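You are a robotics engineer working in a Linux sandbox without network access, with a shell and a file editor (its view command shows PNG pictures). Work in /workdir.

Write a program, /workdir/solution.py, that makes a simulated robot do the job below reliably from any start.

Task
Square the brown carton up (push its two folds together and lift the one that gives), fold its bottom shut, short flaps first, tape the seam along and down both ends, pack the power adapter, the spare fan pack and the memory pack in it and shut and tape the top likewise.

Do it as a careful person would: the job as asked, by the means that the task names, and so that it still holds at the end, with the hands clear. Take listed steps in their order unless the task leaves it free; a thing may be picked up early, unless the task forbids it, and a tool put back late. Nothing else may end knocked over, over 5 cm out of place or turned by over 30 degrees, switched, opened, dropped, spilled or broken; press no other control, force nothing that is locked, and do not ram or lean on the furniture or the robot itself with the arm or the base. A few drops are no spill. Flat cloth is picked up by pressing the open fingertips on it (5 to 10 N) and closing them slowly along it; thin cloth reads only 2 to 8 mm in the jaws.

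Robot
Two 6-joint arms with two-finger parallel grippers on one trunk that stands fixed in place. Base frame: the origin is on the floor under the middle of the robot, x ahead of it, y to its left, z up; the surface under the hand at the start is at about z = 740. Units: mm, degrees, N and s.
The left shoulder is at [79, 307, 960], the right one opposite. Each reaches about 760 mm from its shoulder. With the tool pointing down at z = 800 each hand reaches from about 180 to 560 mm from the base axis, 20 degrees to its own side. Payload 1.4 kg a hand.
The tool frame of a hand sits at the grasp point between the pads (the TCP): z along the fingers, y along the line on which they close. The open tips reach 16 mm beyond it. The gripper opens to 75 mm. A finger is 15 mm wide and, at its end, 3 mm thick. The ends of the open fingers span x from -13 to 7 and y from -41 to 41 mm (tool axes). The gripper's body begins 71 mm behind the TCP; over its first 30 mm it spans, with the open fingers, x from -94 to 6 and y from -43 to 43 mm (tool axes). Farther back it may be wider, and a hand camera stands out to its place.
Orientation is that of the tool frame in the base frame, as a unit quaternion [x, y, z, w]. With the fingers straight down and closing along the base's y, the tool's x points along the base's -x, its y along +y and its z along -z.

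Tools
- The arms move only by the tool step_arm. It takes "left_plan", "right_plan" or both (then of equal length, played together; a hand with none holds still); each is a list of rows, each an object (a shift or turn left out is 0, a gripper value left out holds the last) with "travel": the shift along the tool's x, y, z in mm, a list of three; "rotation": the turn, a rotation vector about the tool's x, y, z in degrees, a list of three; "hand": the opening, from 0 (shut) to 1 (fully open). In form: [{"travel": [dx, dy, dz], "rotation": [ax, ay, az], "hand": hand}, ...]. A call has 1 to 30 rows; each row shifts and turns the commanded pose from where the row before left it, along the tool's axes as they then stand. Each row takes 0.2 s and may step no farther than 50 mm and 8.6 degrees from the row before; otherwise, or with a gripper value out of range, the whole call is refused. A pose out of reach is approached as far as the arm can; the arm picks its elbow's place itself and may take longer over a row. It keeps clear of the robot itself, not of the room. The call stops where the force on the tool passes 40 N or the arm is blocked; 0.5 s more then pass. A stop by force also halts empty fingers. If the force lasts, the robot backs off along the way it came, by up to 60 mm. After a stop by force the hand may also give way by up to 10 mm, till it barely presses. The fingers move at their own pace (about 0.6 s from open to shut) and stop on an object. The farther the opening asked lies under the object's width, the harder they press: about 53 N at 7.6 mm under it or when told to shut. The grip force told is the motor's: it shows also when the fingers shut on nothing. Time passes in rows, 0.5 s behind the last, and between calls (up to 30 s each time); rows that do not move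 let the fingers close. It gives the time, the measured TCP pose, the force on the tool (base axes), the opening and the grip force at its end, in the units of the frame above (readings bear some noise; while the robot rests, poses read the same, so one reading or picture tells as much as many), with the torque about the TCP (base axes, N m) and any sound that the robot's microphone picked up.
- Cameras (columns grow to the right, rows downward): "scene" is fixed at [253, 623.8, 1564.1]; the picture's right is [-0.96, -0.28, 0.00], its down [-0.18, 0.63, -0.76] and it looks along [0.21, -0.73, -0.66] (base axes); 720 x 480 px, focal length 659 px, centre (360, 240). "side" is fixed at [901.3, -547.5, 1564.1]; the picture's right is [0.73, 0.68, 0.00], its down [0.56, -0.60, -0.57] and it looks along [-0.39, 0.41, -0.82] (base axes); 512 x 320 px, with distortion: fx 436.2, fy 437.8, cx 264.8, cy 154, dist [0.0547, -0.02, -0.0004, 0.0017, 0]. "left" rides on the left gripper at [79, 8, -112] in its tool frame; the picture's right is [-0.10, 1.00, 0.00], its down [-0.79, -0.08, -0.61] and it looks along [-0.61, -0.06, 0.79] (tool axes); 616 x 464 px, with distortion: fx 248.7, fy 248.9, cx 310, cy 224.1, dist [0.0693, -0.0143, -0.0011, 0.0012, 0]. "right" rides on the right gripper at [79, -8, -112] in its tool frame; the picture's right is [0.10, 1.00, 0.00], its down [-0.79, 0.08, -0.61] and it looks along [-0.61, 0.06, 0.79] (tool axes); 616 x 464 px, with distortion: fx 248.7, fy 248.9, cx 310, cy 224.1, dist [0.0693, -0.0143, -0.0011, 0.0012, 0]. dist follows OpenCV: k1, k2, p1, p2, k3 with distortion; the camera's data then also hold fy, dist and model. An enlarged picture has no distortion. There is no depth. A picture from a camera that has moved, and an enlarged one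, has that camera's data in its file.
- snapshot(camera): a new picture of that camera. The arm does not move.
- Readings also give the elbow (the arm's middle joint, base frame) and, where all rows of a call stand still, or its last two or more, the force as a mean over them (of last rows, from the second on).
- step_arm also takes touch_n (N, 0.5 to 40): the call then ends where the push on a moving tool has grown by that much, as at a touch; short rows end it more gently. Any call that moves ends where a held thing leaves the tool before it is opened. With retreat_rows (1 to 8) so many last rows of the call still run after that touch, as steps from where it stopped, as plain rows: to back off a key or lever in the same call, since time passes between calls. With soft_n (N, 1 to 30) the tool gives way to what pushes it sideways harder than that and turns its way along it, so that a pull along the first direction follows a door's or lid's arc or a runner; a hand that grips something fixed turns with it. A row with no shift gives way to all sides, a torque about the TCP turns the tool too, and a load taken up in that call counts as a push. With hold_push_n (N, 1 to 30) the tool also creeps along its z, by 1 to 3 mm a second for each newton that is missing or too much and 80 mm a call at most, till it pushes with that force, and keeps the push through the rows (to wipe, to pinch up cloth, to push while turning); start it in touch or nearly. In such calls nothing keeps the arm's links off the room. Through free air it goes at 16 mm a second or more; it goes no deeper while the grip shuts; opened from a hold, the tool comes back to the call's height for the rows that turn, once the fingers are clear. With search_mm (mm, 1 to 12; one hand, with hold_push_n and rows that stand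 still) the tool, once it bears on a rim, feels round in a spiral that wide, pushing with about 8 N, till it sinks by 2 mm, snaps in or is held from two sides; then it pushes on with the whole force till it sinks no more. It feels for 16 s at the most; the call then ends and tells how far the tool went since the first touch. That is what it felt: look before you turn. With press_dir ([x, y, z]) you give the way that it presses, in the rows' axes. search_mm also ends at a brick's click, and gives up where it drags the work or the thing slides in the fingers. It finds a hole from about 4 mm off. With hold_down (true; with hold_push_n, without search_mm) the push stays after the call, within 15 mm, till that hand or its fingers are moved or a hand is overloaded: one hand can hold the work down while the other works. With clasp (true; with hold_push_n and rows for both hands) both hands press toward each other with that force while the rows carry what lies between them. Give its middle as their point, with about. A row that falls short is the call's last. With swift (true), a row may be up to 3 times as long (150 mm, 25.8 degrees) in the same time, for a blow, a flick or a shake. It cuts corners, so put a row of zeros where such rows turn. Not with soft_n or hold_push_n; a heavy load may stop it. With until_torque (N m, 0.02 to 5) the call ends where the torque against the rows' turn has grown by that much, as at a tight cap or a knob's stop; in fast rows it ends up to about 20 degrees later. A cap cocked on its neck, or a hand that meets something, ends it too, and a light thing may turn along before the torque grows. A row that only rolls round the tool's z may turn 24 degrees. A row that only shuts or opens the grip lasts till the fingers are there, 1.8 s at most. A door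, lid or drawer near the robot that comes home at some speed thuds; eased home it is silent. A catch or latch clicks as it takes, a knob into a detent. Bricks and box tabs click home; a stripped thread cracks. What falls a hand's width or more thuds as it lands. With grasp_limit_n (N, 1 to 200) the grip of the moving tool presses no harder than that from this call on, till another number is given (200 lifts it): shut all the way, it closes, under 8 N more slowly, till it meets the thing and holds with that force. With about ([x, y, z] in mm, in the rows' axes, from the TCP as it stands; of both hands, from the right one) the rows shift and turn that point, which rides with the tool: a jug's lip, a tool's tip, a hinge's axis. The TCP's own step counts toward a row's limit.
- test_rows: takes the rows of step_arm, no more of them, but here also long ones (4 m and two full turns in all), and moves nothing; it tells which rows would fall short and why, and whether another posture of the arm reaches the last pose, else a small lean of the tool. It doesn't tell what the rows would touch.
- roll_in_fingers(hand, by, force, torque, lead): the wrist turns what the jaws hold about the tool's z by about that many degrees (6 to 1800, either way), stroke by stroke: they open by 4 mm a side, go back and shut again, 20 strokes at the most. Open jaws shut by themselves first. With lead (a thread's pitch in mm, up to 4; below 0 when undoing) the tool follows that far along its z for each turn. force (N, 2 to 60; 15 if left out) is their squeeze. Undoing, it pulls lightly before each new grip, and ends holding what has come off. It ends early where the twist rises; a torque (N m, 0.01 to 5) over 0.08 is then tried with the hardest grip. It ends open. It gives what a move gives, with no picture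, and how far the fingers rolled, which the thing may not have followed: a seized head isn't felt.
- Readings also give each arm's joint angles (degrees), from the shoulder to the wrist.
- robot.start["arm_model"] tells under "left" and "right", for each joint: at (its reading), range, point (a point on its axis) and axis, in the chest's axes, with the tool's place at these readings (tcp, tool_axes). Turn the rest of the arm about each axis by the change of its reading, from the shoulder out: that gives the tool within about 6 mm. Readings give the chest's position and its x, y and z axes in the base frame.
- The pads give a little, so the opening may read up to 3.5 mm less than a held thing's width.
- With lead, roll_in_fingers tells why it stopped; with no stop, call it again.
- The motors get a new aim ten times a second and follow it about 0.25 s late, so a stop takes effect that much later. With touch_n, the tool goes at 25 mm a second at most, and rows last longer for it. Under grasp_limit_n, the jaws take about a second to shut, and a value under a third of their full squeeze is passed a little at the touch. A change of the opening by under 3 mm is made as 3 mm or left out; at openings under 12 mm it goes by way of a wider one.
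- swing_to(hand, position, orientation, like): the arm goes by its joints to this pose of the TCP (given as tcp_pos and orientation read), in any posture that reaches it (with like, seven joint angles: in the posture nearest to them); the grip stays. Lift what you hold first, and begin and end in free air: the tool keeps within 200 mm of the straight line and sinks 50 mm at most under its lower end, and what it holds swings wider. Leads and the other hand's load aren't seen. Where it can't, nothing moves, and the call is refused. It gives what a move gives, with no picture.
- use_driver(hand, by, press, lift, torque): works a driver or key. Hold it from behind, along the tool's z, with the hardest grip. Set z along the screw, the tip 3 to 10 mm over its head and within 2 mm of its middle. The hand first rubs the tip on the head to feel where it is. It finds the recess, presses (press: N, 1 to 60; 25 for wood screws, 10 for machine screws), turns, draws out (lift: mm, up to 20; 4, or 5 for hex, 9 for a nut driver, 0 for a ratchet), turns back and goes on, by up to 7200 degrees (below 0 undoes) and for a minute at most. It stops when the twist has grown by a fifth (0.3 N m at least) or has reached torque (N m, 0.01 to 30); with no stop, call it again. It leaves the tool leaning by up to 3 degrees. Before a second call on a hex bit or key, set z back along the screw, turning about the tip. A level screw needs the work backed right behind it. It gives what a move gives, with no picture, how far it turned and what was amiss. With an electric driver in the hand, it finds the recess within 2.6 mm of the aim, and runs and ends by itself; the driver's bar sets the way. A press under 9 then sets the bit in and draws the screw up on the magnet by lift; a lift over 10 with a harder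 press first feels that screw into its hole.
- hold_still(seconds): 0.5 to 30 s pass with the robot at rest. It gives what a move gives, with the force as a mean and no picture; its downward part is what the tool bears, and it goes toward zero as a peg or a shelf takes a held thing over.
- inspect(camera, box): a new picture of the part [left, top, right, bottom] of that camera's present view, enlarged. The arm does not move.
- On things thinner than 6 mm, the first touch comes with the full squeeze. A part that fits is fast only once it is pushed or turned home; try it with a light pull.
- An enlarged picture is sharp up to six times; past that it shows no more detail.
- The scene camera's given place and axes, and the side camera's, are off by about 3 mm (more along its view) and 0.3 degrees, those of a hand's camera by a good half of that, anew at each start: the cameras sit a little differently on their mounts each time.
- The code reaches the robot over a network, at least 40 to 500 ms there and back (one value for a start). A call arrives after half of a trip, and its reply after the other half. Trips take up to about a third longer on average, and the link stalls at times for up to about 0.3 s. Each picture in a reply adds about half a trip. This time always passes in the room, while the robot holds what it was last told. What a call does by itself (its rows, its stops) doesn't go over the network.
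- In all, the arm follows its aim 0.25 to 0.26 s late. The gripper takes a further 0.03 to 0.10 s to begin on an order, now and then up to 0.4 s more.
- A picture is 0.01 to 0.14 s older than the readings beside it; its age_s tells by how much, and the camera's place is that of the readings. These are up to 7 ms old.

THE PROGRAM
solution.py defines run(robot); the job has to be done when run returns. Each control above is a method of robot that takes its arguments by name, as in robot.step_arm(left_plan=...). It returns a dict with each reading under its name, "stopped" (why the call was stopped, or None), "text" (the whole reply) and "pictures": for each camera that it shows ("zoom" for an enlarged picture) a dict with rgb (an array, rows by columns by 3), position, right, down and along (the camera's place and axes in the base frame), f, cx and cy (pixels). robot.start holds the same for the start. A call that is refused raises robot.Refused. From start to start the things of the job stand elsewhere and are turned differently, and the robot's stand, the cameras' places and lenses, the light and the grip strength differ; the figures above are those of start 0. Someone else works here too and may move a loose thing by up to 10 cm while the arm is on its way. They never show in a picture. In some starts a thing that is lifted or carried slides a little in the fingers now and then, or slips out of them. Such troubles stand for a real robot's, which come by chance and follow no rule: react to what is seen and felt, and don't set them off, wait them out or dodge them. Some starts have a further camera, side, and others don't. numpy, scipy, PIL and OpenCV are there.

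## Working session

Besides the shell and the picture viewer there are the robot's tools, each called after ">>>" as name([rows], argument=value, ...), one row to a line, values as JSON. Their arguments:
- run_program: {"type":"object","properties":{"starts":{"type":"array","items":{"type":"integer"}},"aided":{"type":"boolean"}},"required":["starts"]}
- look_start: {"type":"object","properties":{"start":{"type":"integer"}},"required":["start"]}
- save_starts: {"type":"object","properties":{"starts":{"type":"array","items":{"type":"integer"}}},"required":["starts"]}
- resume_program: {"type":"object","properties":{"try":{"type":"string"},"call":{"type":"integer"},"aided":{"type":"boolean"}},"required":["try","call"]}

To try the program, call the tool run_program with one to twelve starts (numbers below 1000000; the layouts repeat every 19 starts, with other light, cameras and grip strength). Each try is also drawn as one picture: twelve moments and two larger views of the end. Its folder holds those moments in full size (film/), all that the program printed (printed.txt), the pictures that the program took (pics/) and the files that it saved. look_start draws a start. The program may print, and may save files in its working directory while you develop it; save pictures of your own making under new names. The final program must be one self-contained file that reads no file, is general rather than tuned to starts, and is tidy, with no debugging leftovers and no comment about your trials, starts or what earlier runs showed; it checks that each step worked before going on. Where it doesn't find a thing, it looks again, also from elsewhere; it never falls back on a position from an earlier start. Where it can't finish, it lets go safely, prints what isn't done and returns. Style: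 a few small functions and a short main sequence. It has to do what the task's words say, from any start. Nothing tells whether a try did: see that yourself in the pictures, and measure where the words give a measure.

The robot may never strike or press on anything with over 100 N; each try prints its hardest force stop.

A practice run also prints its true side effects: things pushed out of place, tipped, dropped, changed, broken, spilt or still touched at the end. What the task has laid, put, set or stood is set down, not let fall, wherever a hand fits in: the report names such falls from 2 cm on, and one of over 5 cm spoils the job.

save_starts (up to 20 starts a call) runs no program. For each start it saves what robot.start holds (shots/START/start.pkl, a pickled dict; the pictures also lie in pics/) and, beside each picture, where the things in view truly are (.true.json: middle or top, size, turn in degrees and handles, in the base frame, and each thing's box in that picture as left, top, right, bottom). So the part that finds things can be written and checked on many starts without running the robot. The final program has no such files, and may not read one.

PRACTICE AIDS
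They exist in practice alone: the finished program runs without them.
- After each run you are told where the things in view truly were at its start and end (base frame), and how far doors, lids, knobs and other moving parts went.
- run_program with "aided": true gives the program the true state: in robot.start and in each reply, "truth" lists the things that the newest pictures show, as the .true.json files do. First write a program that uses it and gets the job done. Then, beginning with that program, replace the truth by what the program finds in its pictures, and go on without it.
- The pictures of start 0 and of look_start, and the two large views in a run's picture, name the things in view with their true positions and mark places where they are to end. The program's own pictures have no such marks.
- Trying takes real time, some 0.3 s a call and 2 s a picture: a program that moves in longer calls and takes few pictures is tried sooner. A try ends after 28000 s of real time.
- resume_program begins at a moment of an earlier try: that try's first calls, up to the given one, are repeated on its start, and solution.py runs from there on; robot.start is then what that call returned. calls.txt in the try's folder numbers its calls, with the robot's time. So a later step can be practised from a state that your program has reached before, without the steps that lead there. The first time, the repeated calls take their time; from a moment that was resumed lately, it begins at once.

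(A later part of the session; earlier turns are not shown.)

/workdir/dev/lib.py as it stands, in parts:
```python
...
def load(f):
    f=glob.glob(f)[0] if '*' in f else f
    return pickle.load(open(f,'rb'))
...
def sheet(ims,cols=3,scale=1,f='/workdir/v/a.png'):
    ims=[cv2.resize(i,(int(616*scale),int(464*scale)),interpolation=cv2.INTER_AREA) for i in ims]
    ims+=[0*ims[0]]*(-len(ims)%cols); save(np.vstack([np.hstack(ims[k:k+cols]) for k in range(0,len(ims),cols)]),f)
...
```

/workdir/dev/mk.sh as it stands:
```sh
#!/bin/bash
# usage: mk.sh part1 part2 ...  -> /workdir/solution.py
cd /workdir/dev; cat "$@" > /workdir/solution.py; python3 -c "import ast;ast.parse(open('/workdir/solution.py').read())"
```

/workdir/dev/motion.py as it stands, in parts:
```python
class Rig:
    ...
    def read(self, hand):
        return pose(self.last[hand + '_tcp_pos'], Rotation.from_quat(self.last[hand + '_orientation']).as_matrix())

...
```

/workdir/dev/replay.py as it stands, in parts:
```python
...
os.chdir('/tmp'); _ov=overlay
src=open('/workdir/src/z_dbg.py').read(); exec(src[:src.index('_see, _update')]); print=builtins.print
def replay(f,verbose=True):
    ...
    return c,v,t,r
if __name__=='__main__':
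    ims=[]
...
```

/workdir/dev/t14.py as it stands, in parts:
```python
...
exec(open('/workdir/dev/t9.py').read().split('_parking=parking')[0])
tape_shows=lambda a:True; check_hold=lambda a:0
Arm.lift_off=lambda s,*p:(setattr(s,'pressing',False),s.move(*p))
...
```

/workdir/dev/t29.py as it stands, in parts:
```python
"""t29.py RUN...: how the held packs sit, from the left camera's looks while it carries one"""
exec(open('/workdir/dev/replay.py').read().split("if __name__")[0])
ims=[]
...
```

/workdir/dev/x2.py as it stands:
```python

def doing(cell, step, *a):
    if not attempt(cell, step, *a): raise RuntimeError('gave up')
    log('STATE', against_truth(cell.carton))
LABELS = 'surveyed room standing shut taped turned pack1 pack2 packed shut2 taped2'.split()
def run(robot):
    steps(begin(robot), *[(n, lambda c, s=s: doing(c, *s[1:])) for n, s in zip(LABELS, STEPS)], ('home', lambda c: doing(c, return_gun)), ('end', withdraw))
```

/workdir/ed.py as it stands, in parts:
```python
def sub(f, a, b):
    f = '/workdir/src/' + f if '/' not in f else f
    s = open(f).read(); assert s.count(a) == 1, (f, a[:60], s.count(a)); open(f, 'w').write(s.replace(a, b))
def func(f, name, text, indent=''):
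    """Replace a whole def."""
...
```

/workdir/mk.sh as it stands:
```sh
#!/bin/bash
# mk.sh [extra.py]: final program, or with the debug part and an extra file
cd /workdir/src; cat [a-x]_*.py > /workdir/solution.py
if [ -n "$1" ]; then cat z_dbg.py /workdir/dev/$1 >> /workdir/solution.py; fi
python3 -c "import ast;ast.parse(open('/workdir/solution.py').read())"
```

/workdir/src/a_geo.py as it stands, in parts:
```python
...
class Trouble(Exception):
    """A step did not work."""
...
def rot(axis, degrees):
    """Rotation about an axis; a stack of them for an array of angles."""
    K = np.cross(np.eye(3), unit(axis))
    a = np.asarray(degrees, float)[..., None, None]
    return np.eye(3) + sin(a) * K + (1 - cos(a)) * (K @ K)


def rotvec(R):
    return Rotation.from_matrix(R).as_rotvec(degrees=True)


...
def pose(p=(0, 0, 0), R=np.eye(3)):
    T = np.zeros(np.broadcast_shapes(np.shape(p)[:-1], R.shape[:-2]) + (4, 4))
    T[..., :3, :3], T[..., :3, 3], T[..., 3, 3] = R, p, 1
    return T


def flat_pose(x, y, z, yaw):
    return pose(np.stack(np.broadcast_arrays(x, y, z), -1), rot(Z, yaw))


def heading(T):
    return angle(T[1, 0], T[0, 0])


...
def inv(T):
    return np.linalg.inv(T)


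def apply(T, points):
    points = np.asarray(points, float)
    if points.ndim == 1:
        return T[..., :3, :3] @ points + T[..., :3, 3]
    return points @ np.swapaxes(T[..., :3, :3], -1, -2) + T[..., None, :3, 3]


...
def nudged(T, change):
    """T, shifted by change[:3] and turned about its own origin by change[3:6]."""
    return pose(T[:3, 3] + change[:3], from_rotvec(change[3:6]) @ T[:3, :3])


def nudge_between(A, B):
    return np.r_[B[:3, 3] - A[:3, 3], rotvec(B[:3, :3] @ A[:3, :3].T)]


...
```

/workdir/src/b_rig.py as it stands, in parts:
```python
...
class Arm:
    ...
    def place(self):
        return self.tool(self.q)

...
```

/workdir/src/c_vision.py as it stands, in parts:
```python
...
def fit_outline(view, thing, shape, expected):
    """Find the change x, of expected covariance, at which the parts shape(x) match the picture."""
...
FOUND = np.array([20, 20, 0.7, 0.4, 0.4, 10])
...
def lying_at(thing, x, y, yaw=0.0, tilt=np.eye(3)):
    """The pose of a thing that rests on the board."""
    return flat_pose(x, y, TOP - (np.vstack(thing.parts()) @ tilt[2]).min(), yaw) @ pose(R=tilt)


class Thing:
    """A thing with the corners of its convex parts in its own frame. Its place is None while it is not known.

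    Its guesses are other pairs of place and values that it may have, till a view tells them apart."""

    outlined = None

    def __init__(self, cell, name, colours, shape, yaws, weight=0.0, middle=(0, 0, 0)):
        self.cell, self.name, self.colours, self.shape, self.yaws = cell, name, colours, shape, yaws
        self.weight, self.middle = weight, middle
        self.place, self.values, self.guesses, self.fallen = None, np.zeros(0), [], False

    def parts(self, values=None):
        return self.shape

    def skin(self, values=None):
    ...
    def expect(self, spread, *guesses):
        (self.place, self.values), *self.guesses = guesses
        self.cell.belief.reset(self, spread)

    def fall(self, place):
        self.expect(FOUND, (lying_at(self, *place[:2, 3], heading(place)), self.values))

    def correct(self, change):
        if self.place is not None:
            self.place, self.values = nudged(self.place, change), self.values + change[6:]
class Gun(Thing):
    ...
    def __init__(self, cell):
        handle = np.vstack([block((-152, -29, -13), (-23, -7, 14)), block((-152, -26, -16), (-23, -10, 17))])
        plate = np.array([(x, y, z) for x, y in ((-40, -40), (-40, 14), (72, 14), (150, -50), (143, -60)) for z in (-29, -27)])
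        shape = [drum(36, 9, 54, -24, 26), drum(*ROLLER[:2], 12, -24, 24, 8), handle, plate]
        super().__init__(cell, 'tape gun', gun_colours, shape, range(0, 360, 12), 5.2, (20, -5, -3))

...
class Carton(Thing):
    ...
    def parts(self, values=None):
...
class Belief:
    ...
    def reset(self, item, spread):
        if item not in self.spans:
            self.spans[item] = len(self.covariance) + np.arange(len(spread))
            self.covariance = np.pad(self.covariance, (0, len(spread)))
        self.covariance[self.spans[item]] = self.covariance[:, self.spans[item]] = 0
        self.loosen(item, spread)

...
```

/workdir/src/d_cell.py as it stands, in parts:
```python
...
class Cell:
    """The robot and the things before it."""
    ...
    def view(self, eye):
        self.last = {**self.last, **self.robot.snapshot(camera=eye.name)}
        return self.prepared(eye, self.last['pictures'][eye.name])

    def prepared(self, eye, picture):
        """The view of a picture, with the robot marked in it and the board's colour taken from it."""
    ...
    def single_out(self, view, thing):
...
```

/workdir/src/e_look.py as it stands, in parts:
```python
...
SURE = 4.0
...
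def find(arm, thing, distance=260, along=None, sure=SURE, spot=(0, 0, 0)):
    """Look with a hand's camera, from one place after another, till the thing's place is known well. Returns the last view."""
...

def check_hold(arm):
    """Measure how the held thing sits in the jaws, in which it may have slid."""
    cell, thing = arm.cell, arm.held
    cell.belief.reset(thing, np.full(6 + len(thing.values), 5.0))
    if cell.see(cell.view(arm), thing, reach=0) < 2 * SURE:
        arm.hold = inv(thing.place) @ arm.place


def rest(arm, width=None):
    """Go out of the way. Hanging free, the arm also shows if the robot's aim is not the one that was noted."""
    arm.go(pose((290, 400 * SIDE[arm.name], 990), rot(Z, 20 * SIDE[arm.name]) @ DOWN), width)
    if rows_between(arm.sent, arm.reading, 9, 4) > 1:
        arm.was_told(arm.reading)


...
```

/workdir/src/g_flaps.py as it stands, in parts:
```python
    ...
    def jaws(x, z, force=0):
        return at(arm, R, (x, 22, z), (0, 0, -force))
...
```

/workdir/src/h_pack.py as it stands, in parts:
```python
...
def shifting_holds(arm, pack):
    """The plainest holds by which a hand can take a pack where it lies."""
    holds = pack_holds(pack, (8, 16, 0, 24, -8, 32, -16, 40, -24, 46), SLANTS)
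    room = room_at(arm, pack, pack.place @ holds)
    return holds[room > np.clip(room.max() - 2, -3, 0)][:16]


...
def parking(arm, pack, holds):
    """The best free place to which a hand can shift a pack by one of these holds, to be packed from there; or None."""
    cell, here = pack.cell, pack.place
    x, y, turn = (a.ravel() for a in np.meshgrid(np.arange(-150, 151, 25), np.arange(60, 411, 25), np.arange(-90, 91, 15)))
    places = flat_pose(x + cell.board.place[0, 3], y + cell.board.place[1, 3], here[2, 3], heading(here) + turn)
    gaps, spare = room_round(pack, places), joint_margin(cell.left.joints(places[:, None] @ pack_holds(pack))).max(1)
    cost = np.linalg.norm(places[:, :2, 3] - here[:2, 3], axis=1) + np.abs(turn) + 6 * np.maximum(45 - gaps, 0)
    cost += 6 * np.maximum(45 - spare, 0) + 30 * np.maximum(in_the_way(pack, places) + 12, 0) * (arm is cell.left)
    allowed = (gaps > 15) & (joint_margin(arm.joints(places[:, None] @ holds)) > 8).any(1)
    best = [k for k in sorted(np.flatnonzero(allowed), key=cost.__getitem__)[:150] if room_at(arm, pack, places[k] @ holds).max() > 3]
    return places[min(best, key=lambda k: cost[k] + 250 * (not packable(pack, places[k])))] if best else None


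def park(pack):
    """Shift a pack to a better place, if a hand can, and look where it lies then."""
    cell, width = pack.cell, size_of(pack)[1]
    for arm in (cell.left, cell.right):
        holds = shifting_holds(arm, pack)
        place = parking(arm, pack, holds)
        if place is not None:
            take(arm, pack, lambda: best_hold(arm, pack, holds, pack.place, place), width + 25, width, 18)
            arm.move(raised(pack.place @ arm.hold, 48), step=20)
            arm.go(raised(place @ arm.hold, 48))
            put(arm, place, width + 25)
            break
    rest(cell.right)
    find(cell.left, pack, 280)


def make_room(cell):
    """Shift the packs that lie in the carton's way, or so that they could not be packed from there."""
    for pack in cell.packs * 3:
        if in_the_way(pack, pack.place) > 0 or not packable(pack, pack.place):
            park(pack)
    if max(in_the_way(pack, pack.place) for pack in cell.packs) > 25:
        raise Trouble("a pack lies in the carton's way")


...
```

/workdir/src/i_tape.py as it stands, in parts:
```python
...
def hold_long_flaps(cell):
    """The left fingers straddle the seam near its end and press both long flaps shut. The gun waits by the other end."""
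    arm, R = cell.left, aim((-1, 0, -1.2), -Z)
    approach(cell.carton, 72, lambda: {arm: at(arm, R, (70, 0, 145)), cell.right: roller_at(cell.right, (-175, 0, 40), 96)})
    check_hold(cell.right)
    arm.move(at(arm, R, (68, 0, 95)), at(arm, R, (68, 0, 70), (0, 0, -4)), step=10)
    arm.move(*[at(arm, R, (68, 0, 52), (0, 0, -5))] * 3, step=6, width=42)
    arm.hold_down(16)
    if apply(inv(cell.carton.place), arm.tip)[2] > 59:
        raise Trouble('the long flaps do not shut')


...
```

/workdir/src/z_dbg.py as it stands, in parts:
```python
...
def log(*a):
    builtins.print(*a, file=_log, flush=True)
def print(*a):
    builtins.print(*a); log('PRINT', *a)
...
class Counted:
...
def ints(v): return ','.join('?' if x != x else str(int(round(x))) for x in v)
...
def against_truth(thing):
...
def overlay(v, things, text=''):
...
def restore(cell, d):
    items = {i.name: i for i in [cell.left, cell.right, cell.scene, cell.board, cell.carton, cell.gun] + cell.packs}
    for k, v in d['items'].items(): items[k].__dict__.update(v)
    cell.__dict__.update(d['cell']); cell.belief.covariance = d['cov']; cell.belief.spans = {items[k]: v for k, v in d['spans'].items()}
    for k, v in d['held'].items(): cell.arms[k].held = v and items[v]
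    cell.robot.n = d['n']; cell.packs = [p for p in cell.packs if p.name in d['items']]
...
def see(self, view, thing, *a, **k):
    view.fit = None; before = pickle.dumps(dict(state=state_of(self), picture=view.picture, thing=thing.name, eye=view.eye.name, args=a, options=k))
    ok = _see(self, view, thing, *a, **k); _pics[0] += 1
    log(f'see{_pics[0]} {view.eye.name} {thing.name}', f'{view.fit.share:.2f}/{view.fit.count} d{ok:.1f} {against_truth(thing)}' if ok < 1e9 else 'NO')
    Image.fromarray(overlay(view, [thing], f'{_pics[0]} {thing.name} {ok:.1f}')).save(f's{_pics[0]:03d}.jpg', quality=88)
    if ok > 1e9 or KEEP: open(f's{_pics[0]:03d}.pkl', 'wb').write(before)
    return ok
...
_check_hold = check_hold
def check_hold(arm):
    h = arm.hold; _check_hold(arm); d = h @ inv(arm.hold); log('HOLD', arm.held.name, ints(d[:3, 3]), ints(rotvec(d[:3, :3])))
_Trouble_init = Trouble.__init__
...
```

View /workdir/v/b.png

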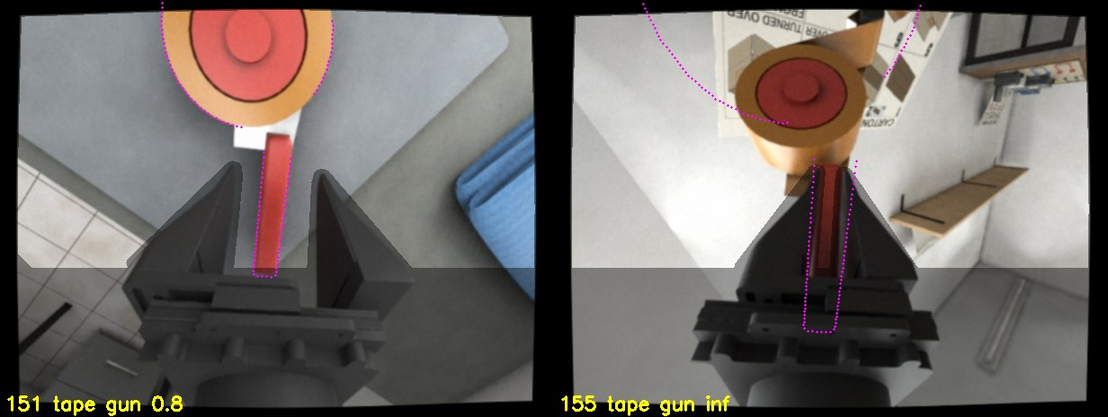

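```bash
cd /workdir && cat src/f_square.py src/f_turn.py; grep -h "^HOLD" runs/08[1-9]*/log.txt | awk '{print $2,$(NF-1),$NF}' | sort | tr '\n' ';' | cut -c1-2500
```

```text
# ---------------------------------------------------------------- squaring the carton and standing it up

def touch(arm, frame, R, point, force=(0, 0, 0)):
    """The aim with which the finger tips push with a force at a point. The tool's axes R, point and force are in a frame."""
    return arm.pushing(arm.eased(frame @ tip_at(point, R)), frame[:3, :3] @ force, (0, 0, 12))


def under(carton):
    """Level frame on the board under the middle of the wall on which the carton lies; y runs to the left along that wall."""
    skew = carton.values[0]
    x, y, _ = apply(carton.place, (75 * sin(skew), 75 * cos(skew), 0))
    return flat_pose(x, y, TOP, heading(carton.place) - 90)


def expect_skews(carton, wall, *skews):
    guesses = [(wall @ pose((0, 0, 3.5), LYING) @ pose((-75 * sin(s), -75 * cos(s), 0)), np.r_[s, np.zeros(8)]) for s in skews]
    carton.expect(np.r_[8, 12, 3, 0.4, 0.4, 4, 8, np.full(8, 2.0)], *guesses)


def at_left_fold(arm, wall, opened, force=0.0, off=0.0, lift=0.0):
    """The left finger at its fold. With its tip on the board, it first leans so as to meet the fold at the height of the crease."""
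    lean = np.interp(opened, (35, 80), (33, 43))
    return touch(arm, wall, aim((0.22, -sin(lean), -cos(lean)), -X), (-5, 112.5 + off, 1.5 + lift), (0, -0.75 * force, -min(3 + 0.35 * force, 9)))


def at_right_fold(arm, wall, lean, opened, force=0.0, off=0.0, lift=0.0):
    """The right finger's flank at its fold, when the wall below that fold has risen by this angle.

    Near square the finger leans over the fold and presses down too, so that the carton does not slide when the left one leaves."""
    lean, depth = np.interp(opened, (50, 85), (lean, -35)), np.interp(opened, (2, 45), (8.5, 15))
    slope, down = max(opened, 90 - lean, 90), np.interp(opened, (2, 5, 70, 90, 105, 130), (2, 0, 0, 7, 7, 4)) * (force > 0)
    point = np.array([-5, -110 - 150 * cos(opened), 3.5 + 150 * sin(opened) + lift])
    point += depth * np.array([0, cos(slope), -sin(slope)]) - (4 + off) * np.array([0, sin(slope), cos(slope)])
    return touch(arm, wall, aim((0.15, sin(lean), -cos(lean)), -X), point, (0, force, -down))


def push_folds(cell, lean, force):
    """The left finger stands at the left fold; the right one pushes the right fold toward it and lifts it as it gives.

    As the creases spring back, it goes on well past square."""
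    left, right, carton = cell.left, cell.right, cell.carton
    start = np.clip(90 - carton.values[0], 2, 90)
    approach(carton, 0, lambda: {left: at_left_fold(left, under(carton), start, 0, 20, 70),
                                 right: at_right_fold(right, under(carton), lean, start, 0, 20, 70)})
    wall = under(carton)
    expect_skews(carton, wall, 0, 15, 30, 55, 88)

    def push(*stages, off=0, lift=0):
        cell.move({left: [at_left_fold(left, wall, *stage, off, lift) for stage in stages],
                   right: [at_right_fold(right, wall, lean, *stage, off, lift) for stage in stages]}, step=8, turn=4)
    push((start, 0), off=14)
    if start < 20:
        push((start, 4), (start, 9), *[(max(a, start), force) for a in (5, 12, 24)], (35, 0.7 * force), (45, 0.4 * force))
        if np.linalg.norm(left.tip - right.tip) > 360:
            push((20, 6), (2, 5), (2, 0))
            push((2, 0), off=15, lift=60)
            return
    push(*[(a, 3) for a in np.linspace(max(start, 55), 94, 5)])
    left.move(at_left_fold(left, wall, 94, 0, 8, 8), at_left_fold(left, wall, 94, 0, 150, 130), step=20)
    right.move(*[at_right_fold(right, wall, lean, a, 2.5) for a in np.linspace(100, 138, 6)], step=8)
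    right.stay(15)
    right.move(*[at_right_fold(right, wall, lean, a) for a in np.linspace(138, 80, 8)], step=8)
    right.move(at_right_fold(right, wall, lean, 80, 0, 20, 60))


def station(cell):
    """Where the carton is to stand while it is shut and taped: on the board and within easy reach of both hands."""
    x, y, _ = cell.board.place[:3, 3]
    ahead, aside = max(min(x - 350, 22), x - 470), np.clip(-290 - y, 0, 45)
    return flat_pose(400 + ahead, -130 + 0.55 * ahead - aside, TOP + cell.carton.depth, 133)


def flap_grip(arm, carton, goal):
    """The easiest hold on the upper flap of the lying carton, the hand's place before that flap, and its place once it has bent it up."""
    def grip(slant, bend):
        hold, hinge = tip_at((0, -76.7, 88), aim(-cos(slant) * Z - sin(slant) * X, X - Z)), pose((0, -76.7, 45.5))
        bent = carton.place @ hinge @ pose(R=rot(X, bend)) @ inv(hinge) @ hold
        return hold, pose(carton.place[:3, :3] @ (45, 0, 72) - 10 * Z) @ bent, bent

    def ease(grip):
        hold, before, bent = grip
        way = [before, bent, between(raised(bent, 80), raised(goal @ hold, 50), 0.5), goal @ hold]
        return min(joint_margin(arm.joints(np.array(way))).min(), 12) - 0.3 * angle(-bent[2, 2], 1) - 0.1 * abs(angle(-hold[0, 2], -hold[2, 2]) - 52)
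    return max((grip(slant, bend) for slant in range(20, 71, 8) for bend in (20, 27, 35, 45)), key=ease)


def stand_up(cell):
    """Lift the carton by its upper flap and stand it at the station with that flap's end upward."""
    arm, carton, goal = cell.left, cell.carton, station(cell)
    approach(carton, 60, lambda: {arm: flap_grip(arm, carton, goal)[1]})
    hold, before, bent = flap_grip(arm, carton, goal)
    arm.move(raised(bent, -15), step=12)
    arm.move(bent, width=0, step=4, grasp_limit_n=40)
    arm.stay(4)
    if not 1.5 < arm.width < 7:
        arm.stay(4, 60)
        arm.move(before, step=15)
        raise Trouble('the flap is not gripped')
    arm.carry(carton, hold)
    hanging = bent @ inv(hold)
    hanging[2, 3] = goal[2, 3] + 74
    arm.move(*[between(hanging, raised(goal, 60), t) @ hold for t in np.linspace(0, 1, 5)], step=12, turn=4)
    check_hold(arm)
    set_down(arm, goal)


def set_down(arm, place):
    """Stand the carton level and without pressing on it, which would skew it."""
    carton, T = arm.held, place @ arm.hold
    arm.move(raised(T, 30), step=12, turn=4)
    arm.move(raised(T, 4), step=5)
    carton.fall(place)
    arm.carry(None)
    arm.stay(4, 40)
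    arm.move(pose(place[:3, :3] @ (45, 0, 72)) @ T, step=15)


def look_over(cell):
    """Measure the carton anew, from the side that shows its skew if it lies."""
    return find(cell.left, cell.carton, *((340, (1, -0.4, -1), 0.7 * SURE) if cell.carton.lies else (380, (0.5, -0.6, -1))))


def set_up(cell):
    carton, pushes = cell.carton, iter(((3, 22), (0, 24), (3, 24), (6, 25), (-3, 26), (3, 27), (8, 27), (0, 27)))
    while carton.lies:
        push = next(pushes, None)
        if push is None:
            raise Trouble('the carton does not stay square and stand')
        if carton.values[0] < 3:
            stand_up(cell)
        else:
            push_folds(cell, *push)
            rest(cell.right)
        look_over(cell)


# ---------------------------------------------------------------- sliding and turning the carton between two finger tips

FINGER_AXES = {'left': aim((-1, 0, -1), Y) @ rot(Z, 15), 'right': rot(X, -55) @ aim((sin(34), 0, -cos(34)), Y) @ rot(Z, 160)}


def footing(T):
    """Level frame on the board under a pose."""
    return flat_pose(*T[:2, 3], TOP, heading(T))


def finger_axes(arm, way):
    """The lean of a finger, round the line between both tips, that leaves its arm most room along a way."""
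    R = rot(X, (0, 10, -10, 20, -20, 30, 40)) @ FINGER_AXES[arm.name]
    q = arm.joints(np.array([T @ tip_at(SIDE[arm.name] * gap * X, R) for T in way for gap in (114, 145)]))
    gaps = arm.clearance(q, 0, arm.cell.obstacles(but=[arm.cell.carton])).min(0)
    return R[(np.minimum(joint_margin(q).min(0), 12) + 2 * np.minimum(gaps, 20)).argmax()]


def clasp(cell, way, outcome):
    """Clasp the carton's ends between the corners of two finger tips, on which it can swing, and move it.

    way() gives the poses for the point midway between the tips; outcome() the carton's place and values to expect."""
    carton, axes = cell.carton, {arm: finger_axes(arm, way()) for arm in cell.arms.values()}

    def tips(*stages):
        return {arm: [touch(arm, T, R, SIDE[arm.name] * gap * X, (-SIDE[arm.name] * force, 0, force / 16)) for T, gap, force in stages]
                for arm, R in axes.items()}
    approach(carton, 0, lambda: {arm: T for arm, (T,) in tips((raised(way()[0], 25), 148, 0)).items()})
    first, *_, last = poses = way()
    carton.expect(np.r_[10, 15, 0.7, 0.6, 0.6, 5, 2, np.full(8, 4.0)], outcome(), (carton.place, carton.values))
    cell.move(tips((first, 135, 0), (first, 114, 0), *[(T, 114, 8) for T in poses]), step=6)
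    cell.move(tips((raised(last, 2), 114, 0), (raised(last, 10), 140, 0), (raised(last, 60), 148, 0)), step=8)
    rest(cell.right)


def recentre(cell):
    """Slide the carton back to the station if it has strayed."""
    carton, goal = cell.carton, footing(station(cell))
    stray = inv(goal) @ footing(carton.place)
    if np.linalg.norm(stray[:2, 3]) > 35 or abs(heading(stray)) > 7:
        clasp(cell, lambda: [raised(between(footing(carton.place), goal, t), 78 if carton.floored else 98) for t in np.linspace(0, 1, 4)],
              lambda: (station(cell), carton.values))
        look_over(cell)
        rest(cell.left)


def tip_over(cell):
    """Lift the carton near its front wall, so that it swings round, and lay it on its back wall."""
    carton, goal = cell.carton, footing(station(cell)) @ flat_pose(-5, -10, 0, -22)

    def way():
        lift = [footing(carton.place) @ pose((0, y, height)) for y, height in ((55, 103), (55, 118), (48, 135), (35, 155), (20, 180))]
        return lift + [raised(goal, height) for height in (175, 131)]
    clasp(cell, way, lambda: (goal @ pose((0, -18, 78.5), rot(X, -90)), np.r_[-carton.values[0], carton.values[[5, 6, 8, 7, 1, 2, 4, 3]]]))


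def turn_over(cell):
    carton = cell.carton
    for _ in range(5):
        look_over(cell)
        if carton.lies:
            stand_up(cell)
        elif carton.floored:
            return
        else:
            tip_over(cell)
    raise Trouble('the carton does not turn over')
carton -1,-1,-2 -2,-1,0;carton -1,-3,2 -1,1,0;carton -1,0,-1 -2,-1,0;carton -1,1,-2 -2,-1,0;carton 0,-1,-1 -2,-1,0;carton 0,-1,-1 -2,-2,0;carton 0,-1,-2 -4,-4,1;carton 0,-1,0 -2,0,-1;carton 0,-2,-1 -2,0,0;carton 0,-2,0 -2,0,0;carton 0,-2,0 -2,0,0;carton 0,0,-2 -2,-2,0;carton 0,0,-2 -2,-2,0;carton 0,0,-2 -2,-3,1;carton 0,0,-2 -2,-3,1;carton 0,0,0 -2,0,0;carton 0,0,0 0,0,0;carton 0,0,0 0,0,0;carton 0,0,0 0,0,0;carton 0,1,-1 -2,-1,0;carton 0,1,-1 -2,-2,0;carton 0,1,-1 -2,-2,0;carton 0,1,-2 -2,-3,0;carton 1,-1,-2 -2,-2,0;carton 1,-1,-2 -2,-2,0;carton 1,-1,-3 -2,-2,0;carton 1,-1,0 -2,1,0;carton 1,-2,-2 -2,-2,0;carton 1,0,-2 -2,-2,0;carton 1,0,-3 -2,-3,0;carton 1,0,-3 -2,-3,0;carton 1,1,-3 -2,-4,0;tape -1,0,-2 1,-1,-1;tape -1,0,-5 1,-2,0;tape 0,-1,-2 0,0,-1;tape 0,-1,-3 0,0,1;tape 0,0,-1 1,-1,-1;tape 0,0,-3 -1,0,0;tape 0,0,-3 1,-2,-1;tape 0,0,-4 -1,0,-1;tape 0,0,0 0,0,0;tape 0,0,0 0,0,0;tape 0,0,0 0,0,0;tape 0,0,0 0,0,0;tape 0,0,0 0,0,0;tape 0,0,0 0,0,0;tape 0,0,0 0,0,0;tape 0,0,0 0,0,0;tape 0,1,-1 0,-1,0;tape 1,-1,-4 -1,0,0;tape 1,-1,1 0,0,0;tape 1,0,-3 0,0,-1;tape 1,0,-5 1,-2,0;tape 1,1,-2 0,0,-1;tape 1,1,-3 1,0,0;tape 1,1,0 0,0,0;tape 2,-1,-1 0,0,-1;tape 2,0,-4 1,-3,0;tape 2,0,-5 0,-2,0;tape 2,0,0 0,0,0;tape 2,0,1 0,0,0;tape 2,0,2 1,-1,0;tape 2,0,2 1,-1,0;tape 2,0,2 1,0,0;tape 2,0,2 1,0,0;tape 2,2,5 1,0,0;tape 3,0,1 1,-2,0;tape 3,0,4 2,-1,0;tape 3,1,0 0,0,-1;tape 4,0,-3 -1,2,0;tape 4,1,-1 -1,2,0;tape 4,1,1 1,0,1;tape 4,2,0 1,1,0;tape 6,0,1 0,0,0;
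```

```bash
cd /workdir && cat > dev/t27.py <<'EOF'
import sys; sys.argv=['x']
exec(open('/workdir/dev/replay.py').read().split("if __name__")[0])
def hold_looks(only_failed=True,what='tape gun'):
    out=[]
    for f in sorted(glob.glob('/workdir/runs/0[789]*/log.txt')+glob.glob('/workdir/runs/1*/log.txt')):
        L=open(f).read().split('\n')
        for a,b in zip(L,L[1:]):
            if b.startswith('HOLD '+what) and a.startswith('see') and (not only_failed or b.endswith('0,0,0 0,0,0')):
                p=f[:-7]+'s%03d.pkl'%int(a.split()[0][3:])
                if os.path.exists(p): out.append((p,a))
    return out
if __name__=='__main__':
    ims=[]
    for p,a in hold_looks()[-12:]:
        print(p[14:],a,load(p)['state']['cell']['last']['right_gripper_width'])
        c,v,t,r=replay(p); ims.append(overlay(v,[t],p[14:]))
    sheet(ims,4,0.6)
EOF
python3 dev/t27.py
```

```text
077_start10/s102.pkl see102 right tape gun NO 21.5
s102 tape gun [(np.float64(0.14), 11)] inf err -19,-23,20 -11.1
082_start44/s017.pkl see17 right tape gun 0.92/99 d8.2 err 5,2,3 5.9 tilt 83/73 h 11,5,1 g0 21.8
s017 tape gun [(np.float64(0.92), 99)] 8.2 err 5,2,3 5.9 tilt 83/73 h 11,5,1 g0
082_start44/s044.pkl see44 right tape gun 0.80/88 d8.8 err 3,4,5 8.7 tilt 89/75 h 11,5,3 g0 21.8
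s044 tape gun [(np.float64(0.8), 88)] 8.8 err 3,4,5 8.7 tilt 89/75 h 11,5,3 g0
082_start44/s064.pkl see64 right tape gun NO 21.8
s064 tape gun [(np.float64(0.5), 44)] inf err -4,-2,3 0.5 tilt 92/82 h -8,-3,3 g0
086_start45/s082.pkl see82 right tape gun 0.93/76 d8.2 err -1,-1,1 -12.6 21.8
s082 tape gun [(np.float64(0.93), 76)] 8.2 err -1,-1,1 -12.6
089_start58/s080.pkl see80 right tape gun 0.90/77 d9.2 err -2,-1,1 -0.6 22.0
s080 tape gun [(np.float64(0.9), 77)] 9.2 err -2,-1,1 -0.6
089_start58/s155.pkl see155 right tape gun NO 15.1
s155 tape gun [(np.float64(0.12), 9)] inf err -57,-43,-36 -6.2
089_start58/s173.pkl see173 right tape gun 0.91/72 d9.5 err 1,0,1 0.7 22.0
s173 tape gun [(np.float64(0.91), 72)] 9.5 err 1,0,1 0.7
089_start61/s133.pkl see133 right tape gun 0.94/75 d8.7 err 2,-1,-1 -4.3 21.8
s133 tape gun [(np.float64(0.94), 75)] 8.7 err 2,-1,-1 -4.3
```

View /workdir/v/a.png

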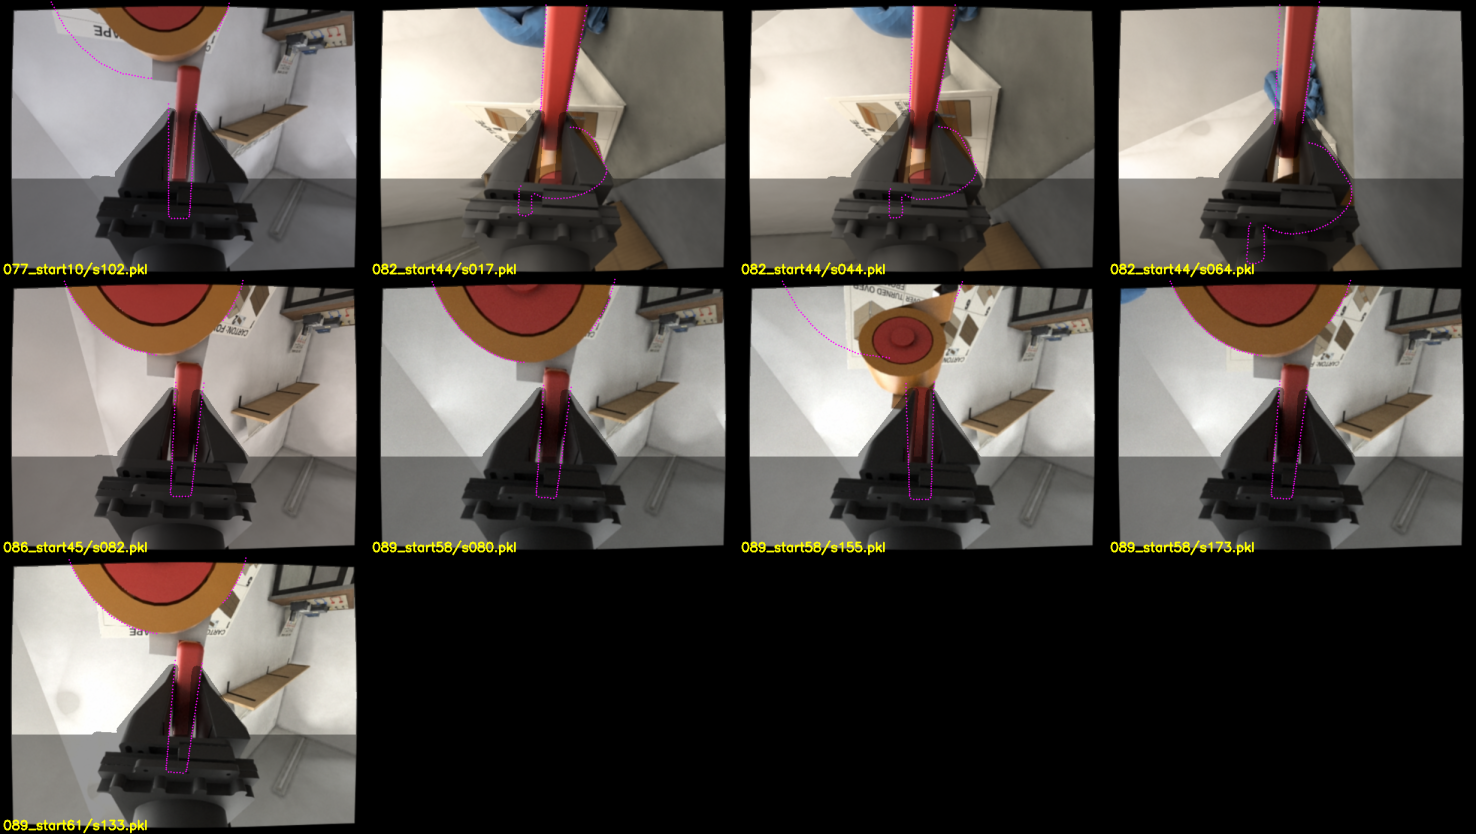

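```bash
cd /workdir && cat > dev/t28.py <<'EOF'
exec(open('/workdir/dev/t27.py').read().split("if __name__")[0].replace("exec(open('/workdir/dev/replay.py').read().split(\"","exec(open('/workdir/dev/replay.py').read().split('if __'+'name__')[0])#")) if 0 else None
import sys; sys.argv=['x']
exec(open('/workdir/dev/replay.py').read().split("if __name__")[0])
ims=[]
for p in ('077_start10/s102','089_start58/s155','089_start58/s173','086_start45/s082'):
    d=load(f'/workdir/runs/{p}.pkl'); st=d['state']; c=Cell(Counted(type('R',(),dict(start=st['cell']['last'],Refused=None)))); restore(c,st)
    arm,thing=c.right,c.gun; v=c.prepared(arm,d['picture']); c.single_out(v,thing); t0=time.time()
    cam=inv(v.place)@arm.place; seat=inv(arm.hold)
    res=[]
    for x,z,sw in itertools.product((-20,0,20,40),(0,20),(-45,-30,-15,0,15)):
        S=pose((x,0,z),rot(Y,sw))
        f=fit_outline(v,thing,lambda e:[apply(cam@nudged(S,e)@seat,part) for part in thing.parts()],np.diag(np.square((10,2,10,2,8,2))))
        res.append((f.share**3*f.count,f.share,f.count,(x,z,sw),nudged(S,f.change)))
    res.sort(key=lambda r:-r[0]); print(p,round(time.time()-t0,1),against_truth(thing))
    for r in res[:5]: print('  ',round(r[1],2),r[2],r[3],nudge_between(np.eye(4),r[4]).round())
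    thing.place=arm.place@res[0][4]@seat; print('  ',against_truth(thing)); ims.append(overlay(v,[thing],p))
sheet(ims,4,0.6)
EOF
sed -i 1d dev/t28.py; python3 dev/t28.py
```

```text
077_start10/s102 1.3 err -19,-23,20 -11.1
   0.95 69 (0, 20, 15) [11.  1. 38. -0.  5.  0.]
   0.88 69 (20, 20, 15) [11.  1. 39. -0.  6.  0.]
   0.79 53 (0, 20, 0) [11. -0. 30. -1. -0.  1.]
   0.79 53 (20, 20, 0) [12. -0. 27. -1. -1.  1.]
   0.78 49 (20, 0, -15) [30.  2. -6.  1. -9. -2.]
   err 0,-3,-1 40.5
089_start58/s155 1.4 err -57,-43,-36 -6.2
   0.67 86 (-20, 20, -45) [-28.  -0.  23.  -1. -42.  -1.]
   0.61 77 (-20, 0, -45) [-22.   0.  18.  -1. -46.  -1.]
   0.43 54 (0, 20, -45) [ -5.  -1.  12.  -0. -47.  -0.]
   0.4 52 (0, 0, -45) [  0.  -0.   7.  -0. -51.  -0.]
   0.39 50 (-20, 0, -30) [-18.   0.  15.  -0. -40.  -0.]
   err -3,-1,-1 -0.8
089_start58/s173 1.5 err 1,-1,3 10.1
   0.95 82 (20, 0, 15) [ 3.  0. 10. -0.  7. -0.]
   0.93 86 (0, 20, 15) [ 4.  0. 17.  0. 12. -0.]
   0.93 85 (-20, 20, 15) [ 3.  0. 16.  0. 11. -0.]
   0.94 81 (-20, 20, 0) [ 2.  0. 10.  1.  5. -0.]
   0.94 81 (0, 0, 15) [ 3.  0.  9. -0.  6. -0.]
   err 2,1,-3 -30.8
086_start45/s082 1.5 err 0,-1,5 -1.4
   0.97 88 (-20, 20, 15) [ 6.  1. 16.  1. 12. -1.]
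   0.96 90 (0, 20, 15) [ 6.  1. 17.  0. 13. -1.]
   0.94 82 (0, 20, 0) [ 5. -0.  9.  0.  7. -0.]
   0.92 85 (20, 20, 15) [ 7.  1. 17.  0. 14. -1.]
   0.93 82 (20, 0, 15) [ 6. -0.  9. -0.  8. -1.]
   err 2,1,-4 -10.5
```

View /workdir/v/a.png

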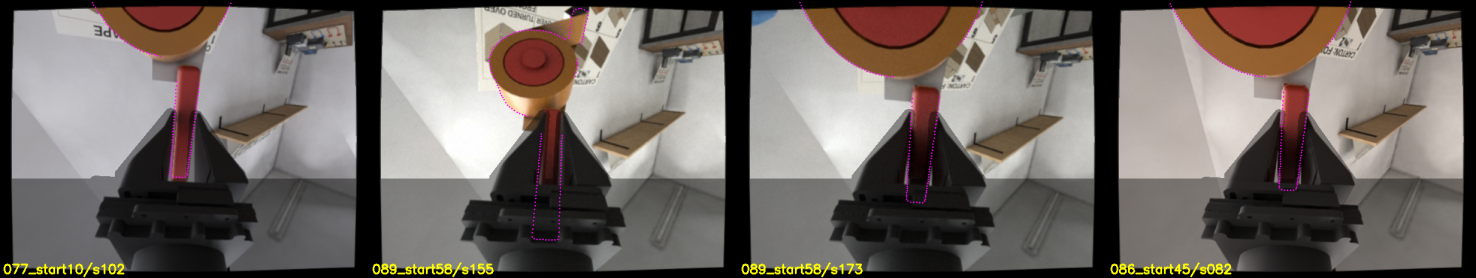

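```bash
cd /workdir && grep -B1 -h "^HOLD carton" runs/0[678][0-9]*/log.txt | grep "^see" | awk '{print $4,$5}' | sort | awk '{printf "%s %s; ", $1,$2}' | cut -c1-1500; echo; grep -B1 "^HOLD carton 0,0,0 0,0,0" runs/0[678][0-9]*/log.txt | grep see | cut -c1-150;  grep -h "carton slipped" runs/*/log.txt | grep TROUBLE | sort | uniq -c
```

```text
0.74/65 d6.5; 0.75/56 d6.4; 0.77/73 d6.4; 0.79/59 d6.3; 0.80/63 d6.4; 0.81/57 d6.3; 0.81/63 d6.3; 0.83/68 d5.1; 0.83/95 d5.4; 0.84/51 d6.2; 0.85/99 d5.4; 0.86/100 d5.3; 0.87/101 d5.3; 0.87/102 d5.3; 0.87/69 d5.1; 0.88/104 d5.3; 0.91/200 d4.6; 0.91/92 d5.4; 0.92/109 d5.4; 0.93/71 d5.2; 0.94/73 d5.1; 0.95/104 d5.5; 0.95/97 d5.7; 0.96/101 d5.5; 0.96/102 d5.4; 0.96/105 d5.3; 0.96/106 d5.4; 0.96/107 d5.3; 0.96/107 d5.4; 0.96/108 d5.3; 0.96/66 d6.2; 0.96/66 d6.3; 0.96/67 d6.2; 0.96/68 d6.3; 0.96/69 d5.9; 0.96/75 d5.2; 0.97/104 d5.4; 0.97/67 d6.2; 0.97/93 d5.9; 0.98/105 d5.3; 0.99/100 d5.4; 0.99/273 d4.2; 0.99/69 d6.2; NO ; NO ; NO ; NO ; 

runs/077_start11/log.txt-see42 left carton NO
runs/081_start49/log.txt-see47 left carton NO
runs/086_start45/log.txt-see45 left carton NO
runs/089_start61/log.txt-see48 left carton NO
```

```bash
cd /workdir && grep -B1 -h "^HOLD tape" runs/07[6-9]*/log.txt runs/08[01679]*/log.txt | grep "^see" | awk '{print $5,$6}' | sort | awk '{printf "%s %s; ", $1,$2}' | cut -c1-1500; cat src/g_flaps.py | head -120
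```

```text
0.66/87 d5.4; 0.83/69 d7.2; 0.86/72 d7.4; 0.87/124 d5.1; 0.87/128 d6.0; 0.89/78 d6.8; 0.90/129 d5.6; 0.90/73 d6.8; 0.90/77 d9.2; 0.91/128 d5.3; 0.91/132 d5.8; 0.91/72 d9.5; 0.92/83 d6.7; 0.93/76 d8.2; 0.94/134 d6.2; 0.94/137 d5.4; 0.94/75 d8.7; 0.94/76 d7.8; 0.95/138 d5.3; 0.95/139 d5.7; 0.95/140 d5.4; 0.95/142 d4.9; 0.95/82 d8.0; 0.96/76 d7.2; 0.96/77 d7.4; 0.96/79 d7.2; 0.96/81 d7.0; 0.97/139 d5.4; 0.97/140 d5.3; 0.97/142 d5.4; 0.97/143 d5.4; 0.97/83 d6.7; 0.98/140 d5.4; 0.98/141 d5.7; 0.98/80 d7.2; 0.98/85 d6.9; 0.98/89 d6.7; 1.00/86 d6.9; 1.00/88 d6.7; NO ; NO ; 


# ---------------------------------------------------------------- shutting the flaps

def at(arm, R, point, force=(0, 0, 0)):
    """As touch, in the carton's frame."""
    carton = arm.cell.carton
    return touch(arm, carton.place, R, point + X * point[1] * sin(carton.values[0]), force)


def expect_flaps(carton, *choices):
    """After work on the upper flaps: their angles are near one of these sets, and the carton may have slid."""
    guesses = [(carton.place, np.r_[carton.values[0], flaps, carton.values[5:]]) for flaps in (*choices, carton.values[1:5])]
    carton.expect(np.r_[6, 6, 0.7, 0.6, 0.6, 3, 3, np.full(4, 10.0), np.full(4, 2.0)], *guesses)


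def doubt_flaps(carton):
    """After trouble, the upper flaps of the standing carton may be at any stage of their folding."""
    if not (carton.guesses or carton.lies):
        expect_flaps(carton, carton.values[1:5], (0, 0, 0, 0), (30, 0, 0, 0), (92, 0, 0, 0), (92, 42, 0, 0), (92, 85, 50, 0), (92, 85, 50, 50), (90, 90, 90, 90))


def wedge(arm, R, out, fold, along, slope=41, inset=22, lean=22):
    """The aim that holds a flap at an angle by a steep push on its edge, which does not shift the light carton.

    out is the way that the flap's wall faces; slope is that of the finger's flank, inset how far the tip lies past the edge."""
    hinge, spring = (111.75 * out + 41.5 * Z, 240) if out[0] else (76.7 * out + 45.5 * Z, 420)
    flank, lean = max(fold, slope), np.clip(90 - fold, 0, lean)
    point = hinge + 76 * (Z * cos(fold) - out * sin(fold)) + along * np.abs(np.cross(out, Z))
    point += inset * (out * sin(flank) - Z * cos(flank)) + 4 * (out * cos(flank) + Z * sin(flank))
    force = spring * np.clip(0.4 + fold / 25, 0, 1) / ((76 if fold < slope else 76 - inset) * max(sin(fold + lean), 0.3))
    return at(arm, R, point, -force * (out * sin(lean) + Z * cos(lean)))


def fold_short(cell, out):
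    arm, R = cell.right, aim(0.47 * out + (0, -0.05, -1), Y)
    approach(cell.carton, 0, lambda: {arm: at(arm, R, 130 * out + (0, 15, 165))})
    arm.move(at(arm, R, 132 * out + (0, 15, 105)), step=15)
    arm.move(*[wedge(arm, R, out, fold, 15) for fold in np.arange(0, 91, 7.5)], step=8)
    arm.move(wedge(arm, R, out, 70, 15), at(arm, R, 100 * out + (0, 15, 100)), at(arm, R, 105 * out + (0, 15, 160)), step=15)


def crease_left_flap(cell):
    """Push the left flap down into the carton and pinch it against its wall, so that it springs back no further than level."""
    arm, carton, R = cell.right, cell.carton, aim(-Z, Y)
    entry = 164 - 76 * sin(min(carton.values[1], 32))

    def jaws(x, z, force=0):
        return at(arm, R, (x, 22, z), (0, 0, -force))
    approach(carton, 75, lambda: {arm: jaws(entry, 160)})
    arm.move(jaws(entry, 100), step=15)
    arm.move(jaws(120, 88), jaws(102, 72, 2), jaws(98, 58, 3), jaws(96, 45, 4), jaws(96, 25, 4), step=8)
    if apply(inv(carton.place), arm.tip)[2] < 36:
        arm.move(jaws(96, 5, 4), step=8)
        for width in (45, 10):
            arm.move(*[jaws(116 - width / 2, 3, 4)] * 4, step=4, width=width, grasp_limit_n=30)
        arm.move(*[jaws(96, 10)] * 3, step=8, width=75)
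        expect_flaps(carton, (92, *carton.values[2:5]))
    arm.move(jaws(96, 50), jaws(100, 155), step=12)


def fold_long(cell, out):
    """The left finger folds a long flap down and stays on it. Returns the poses by which it leaves."""
    arm, R = cell.left, aim(0.45 * out + (-0.8, 0, -0.42), -Z)
    folds = [wedge(arm, R, out, fold, 55, 58, 20, 16) for fold in np.arange(0, 91, 7.5)]
    arm.go(at(arm, R, 97 * out + (65, 0, 165)), 0)
    arm.move(at(arm, R, 99 * out + (55, 0, 125)), step=15)
    arm.move(*folds, step=8)
    return folds[8], at(arm, R, 50 * out + (55, 0, 115)), at(arm, R, 40 * out + (100, 0, 155))


def fold_long_flaps(cell):
    """While the left finger folds each long flap, the right one holds down the flap that was folded before it."""
    left, right, carton, R = cell.left, cell.right, cell.carton, aim((0, -0.3, -1), Y)
    look_over(cell)
    approach(carton, 0, lambda: {right: at(right, R, (-95, -22, 160))})
    right.move(at(right, R, (-95, -22, 110)), step=15)
    right.move(*[wedge(right, R, -X, fold, -22, 0, 18) for fold in (40, 60, 80, 95)], step=8)
    leaving = fold_long(cell, Y)
    expect_flaps(carton, (90, 85, 50, 50), (90, 85, 50, carton.values[4]))
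    right.move(at(right, R, (-60, -22, 70)), at(right, R, (-60, 25, 70)), wedge(right, R, Y, 90, -60, 0, 24), step=10)
    left.move(*leaving, step=10)
    left.move(*fold_long(cell, -Y), step=10)
    right.move(at(right, R, (-60, 38, 75)), at(right, R, (-60, 50, 150)), step=10)


def shut_flaps(cell):
    """Fold the short flaps, then the long ones over them. These stay ajar till they are taped.

    A short flap jams in a skewed carton, but squares it as it springs back."""
    carton = cell.carton
    rest(cell.left)
    for turn in range(12):
        skew, left, right, *long = carton.values[:5]
        if min(long) > 38:
            return
        recentre(cell)
        if left < 15 or left < 60 and abs(skew) > 3.5 + turn:
            fold_short(cell, X)
            expect_flaps(carton, (30, right, *long))
        elif left < 80:
            crease_left_flap(cell)
        elif right < 28:
            fold_short(cell, -X)
            expect_flaps(carton, (left, 42, *long))
        else:
            fold_long_flaps(cell)
        if not glance(carton, cell.scene, cell.right):
            find(cell.right, carton, 380, (0.3, 0.8, -1))
    raise Trouble('the flaps do not stay folded')
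```

```bash
cd /workdir && python3 - <<'EOF'
exec(open('ed.py').read())
func('e_look.py','check_hold','''
def check_hold(arm):
    """Measure how the held thing sits in the jaws. Tells whether it is still about where it was gripped."""
    cell, thing = arm.cell, arm.held
    cell.belief.reset(thing, np.full(6 + len(thing.values), 5.0))
    seen = cell.see(cell.view(arm), thing, reach=0) < 3 * SURE
    if seen:
        arm.hold = inv(thing.place) @ arm.place
    return seen
''')
sub('i_tape.py','''    check_hold(cell.right)
''','''    if not check_hold(cell.right):
        cell.gun.fallen = True
        raise Trouble('the tape gun has slid in the jaws')
''')
sub('z_dbg.py',"h = arm.hold; _check_hold(arm); d = h @ inv(arm.hold); log('HOLD', arm.held.name, ints(d[:3, 3]), ints(rotvec(d[:3, :3])))","h = arm.hold; r = _check_hold(arm); d = h @ inv(arm.hold); log('HOLD', arm.held.name, ints(d[:3, 3]), ints(rotvec(d[:3, :3]))); return r")
sub('c_vision.py','''    outlined = None

''','''    outlined, RESTS = None, [np.eye(3)]

''')
sub('c_vision.py','''        self.expect(FOUND, (lying_at(self, *place[:2, 3], heading(place)), self.values))
''','''        """It may have come to rest in any of its ways, or lean on something."""
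        self.expect((20, 20, 7, 11, 11, 10), *[(lying_at(self, *place[:2, 3], heading(place), R), self.values) for R in self.RESTS])
''')
sub('c_vision.py','''
    def fall(self, place):
        """It may lie on either side, stand on either edge or lean on something."""
        self.expect((20, 20, 7, 11, 11, 10), *[(lying_at(self, *place[:2, 3], heading(place), R), self.values) for R in self.RESTS])
''','')
sub('h_pack.py',"flat_pose(x + cell.board.place[0, 3], y + cell.board.place[1, 3], here[2, 3], heading(here) + turn)","lying_at(pack, x + cell.board.place[0, 3], y + cell.board.place[1, 3], heading(here) + turn)")
sub('h_pack.py','''    for arm in (cell.left, cell.right):
        holds = shifting_holds(arm, pack)
        place = parking(arm, pack, holds)
        if place is not None:
''','''    for arm in (cell.left, cell.right):
        holds = shifting_holds(arm, pack)
        place = parking(arm, pack, holds)
        if place is None:
            rest(arm)
        else:
''')
sub('h_pack.py','''    for pack in cell.packs * 3:
''','''    for pack in cell.packs * 3:
        if pack.fallen:
            find(cell.left, pack, 280)
''')
sub('j_main.py','tries=5','tries=7')
EOF
sed -i 's/check_hold=lambda a:0/check_hold=lambda a:True/' dev/t14.py; grep -n "fallen" src/[a-j]*.py | cut -c1-170; sed -n '/^def park(/,/^def stow/p' src/h_pack.py
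```

```text
src/b_rig.py:129:        thing.fallen = True
src/c_vision.py:208:    allowed = thing.cell.on_board(grid, -130 if thing.fallen else -30) & (distance < reach)
src/c_vision.py:251:        self.place, self.values, self.guesses, self.fallen = None, np.zeros(0), [], False
src/d_cell.py:77:            foot = pose((290 if self.gun.fallen else 197, 0, 0), rot(Y, 24))
src/e_look.py:54:        doubt = cell.see(view, thing, near, 380 if thing.fallen else 280)
src/e_look.py:58:        if doubt == math.inf and thing.fallen:
src/h_pack.py:140:        if pack.fallen:
src/i_tape.py:39:    """Take the fallen gun by its handle and roll it toward its proper side. Let go aslant, it sinks down on that side.
src/i_tape.py:82:    if gun.fallen:
src/i_tape.py:105:        cell.gun.fallen = True
src/i_tape.py:190:        if gun.fallen:
src/i_tape.py:197:            gun.fallen = False
def park(pack):
    """Shift a pack to a better place, if a hand can, and look where it lies then."""
    cell, width = pack.cell, size_of(pack)[1]
    for arm in (cell.left, cell.right):
        holds = shifting_holds(arm, pack)
        place = parking(arm, pack, holds)
        if place is None:
            rest(arm)
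        else:
            take(arm, pack, lambda: best_hold(arm, pack, holds, pack.place, place), width + 25, width, 18)
            arm.move(raised(pack.place @ arm.hold, 48), step=20)
            arm.go(raised(place @ arm.hold, 48))
            put(arm, place, width + 25)
            break
    rest(cell.right)
    find(cell.left, pack, 280)


def make_room(cell):
    """Shift the packs that lie in the carton's way, or so that they could not be packed from there."""
    for pack in cell.packs * 3:
        if pack.fallen:
            find(cell.left, pack, 280)
        if in_the_way(pack, pack.place) > 0 or not packable(pack, pack.place):
            park(pack)
    if max(in_the_way(pack, pack.place) for pack in cell.packs) > 25:
        raise Trouble("a pack lies in the carton's way")


def stow(cell, pack):
```

```bash
cd /workdir && OMP_NUM_THREADS=1 python3 dev/t14.py 9 16 | cut -c1-60; ./mk.sh x2.py
```

```text
9 OK 3311 --- fold_shorR[11,64,-23] crease_leR[11,49,-24] fo
16 OK 3305 ---- fold_shorR[11,65,-22] crease_leR[11,49,-22] 
```

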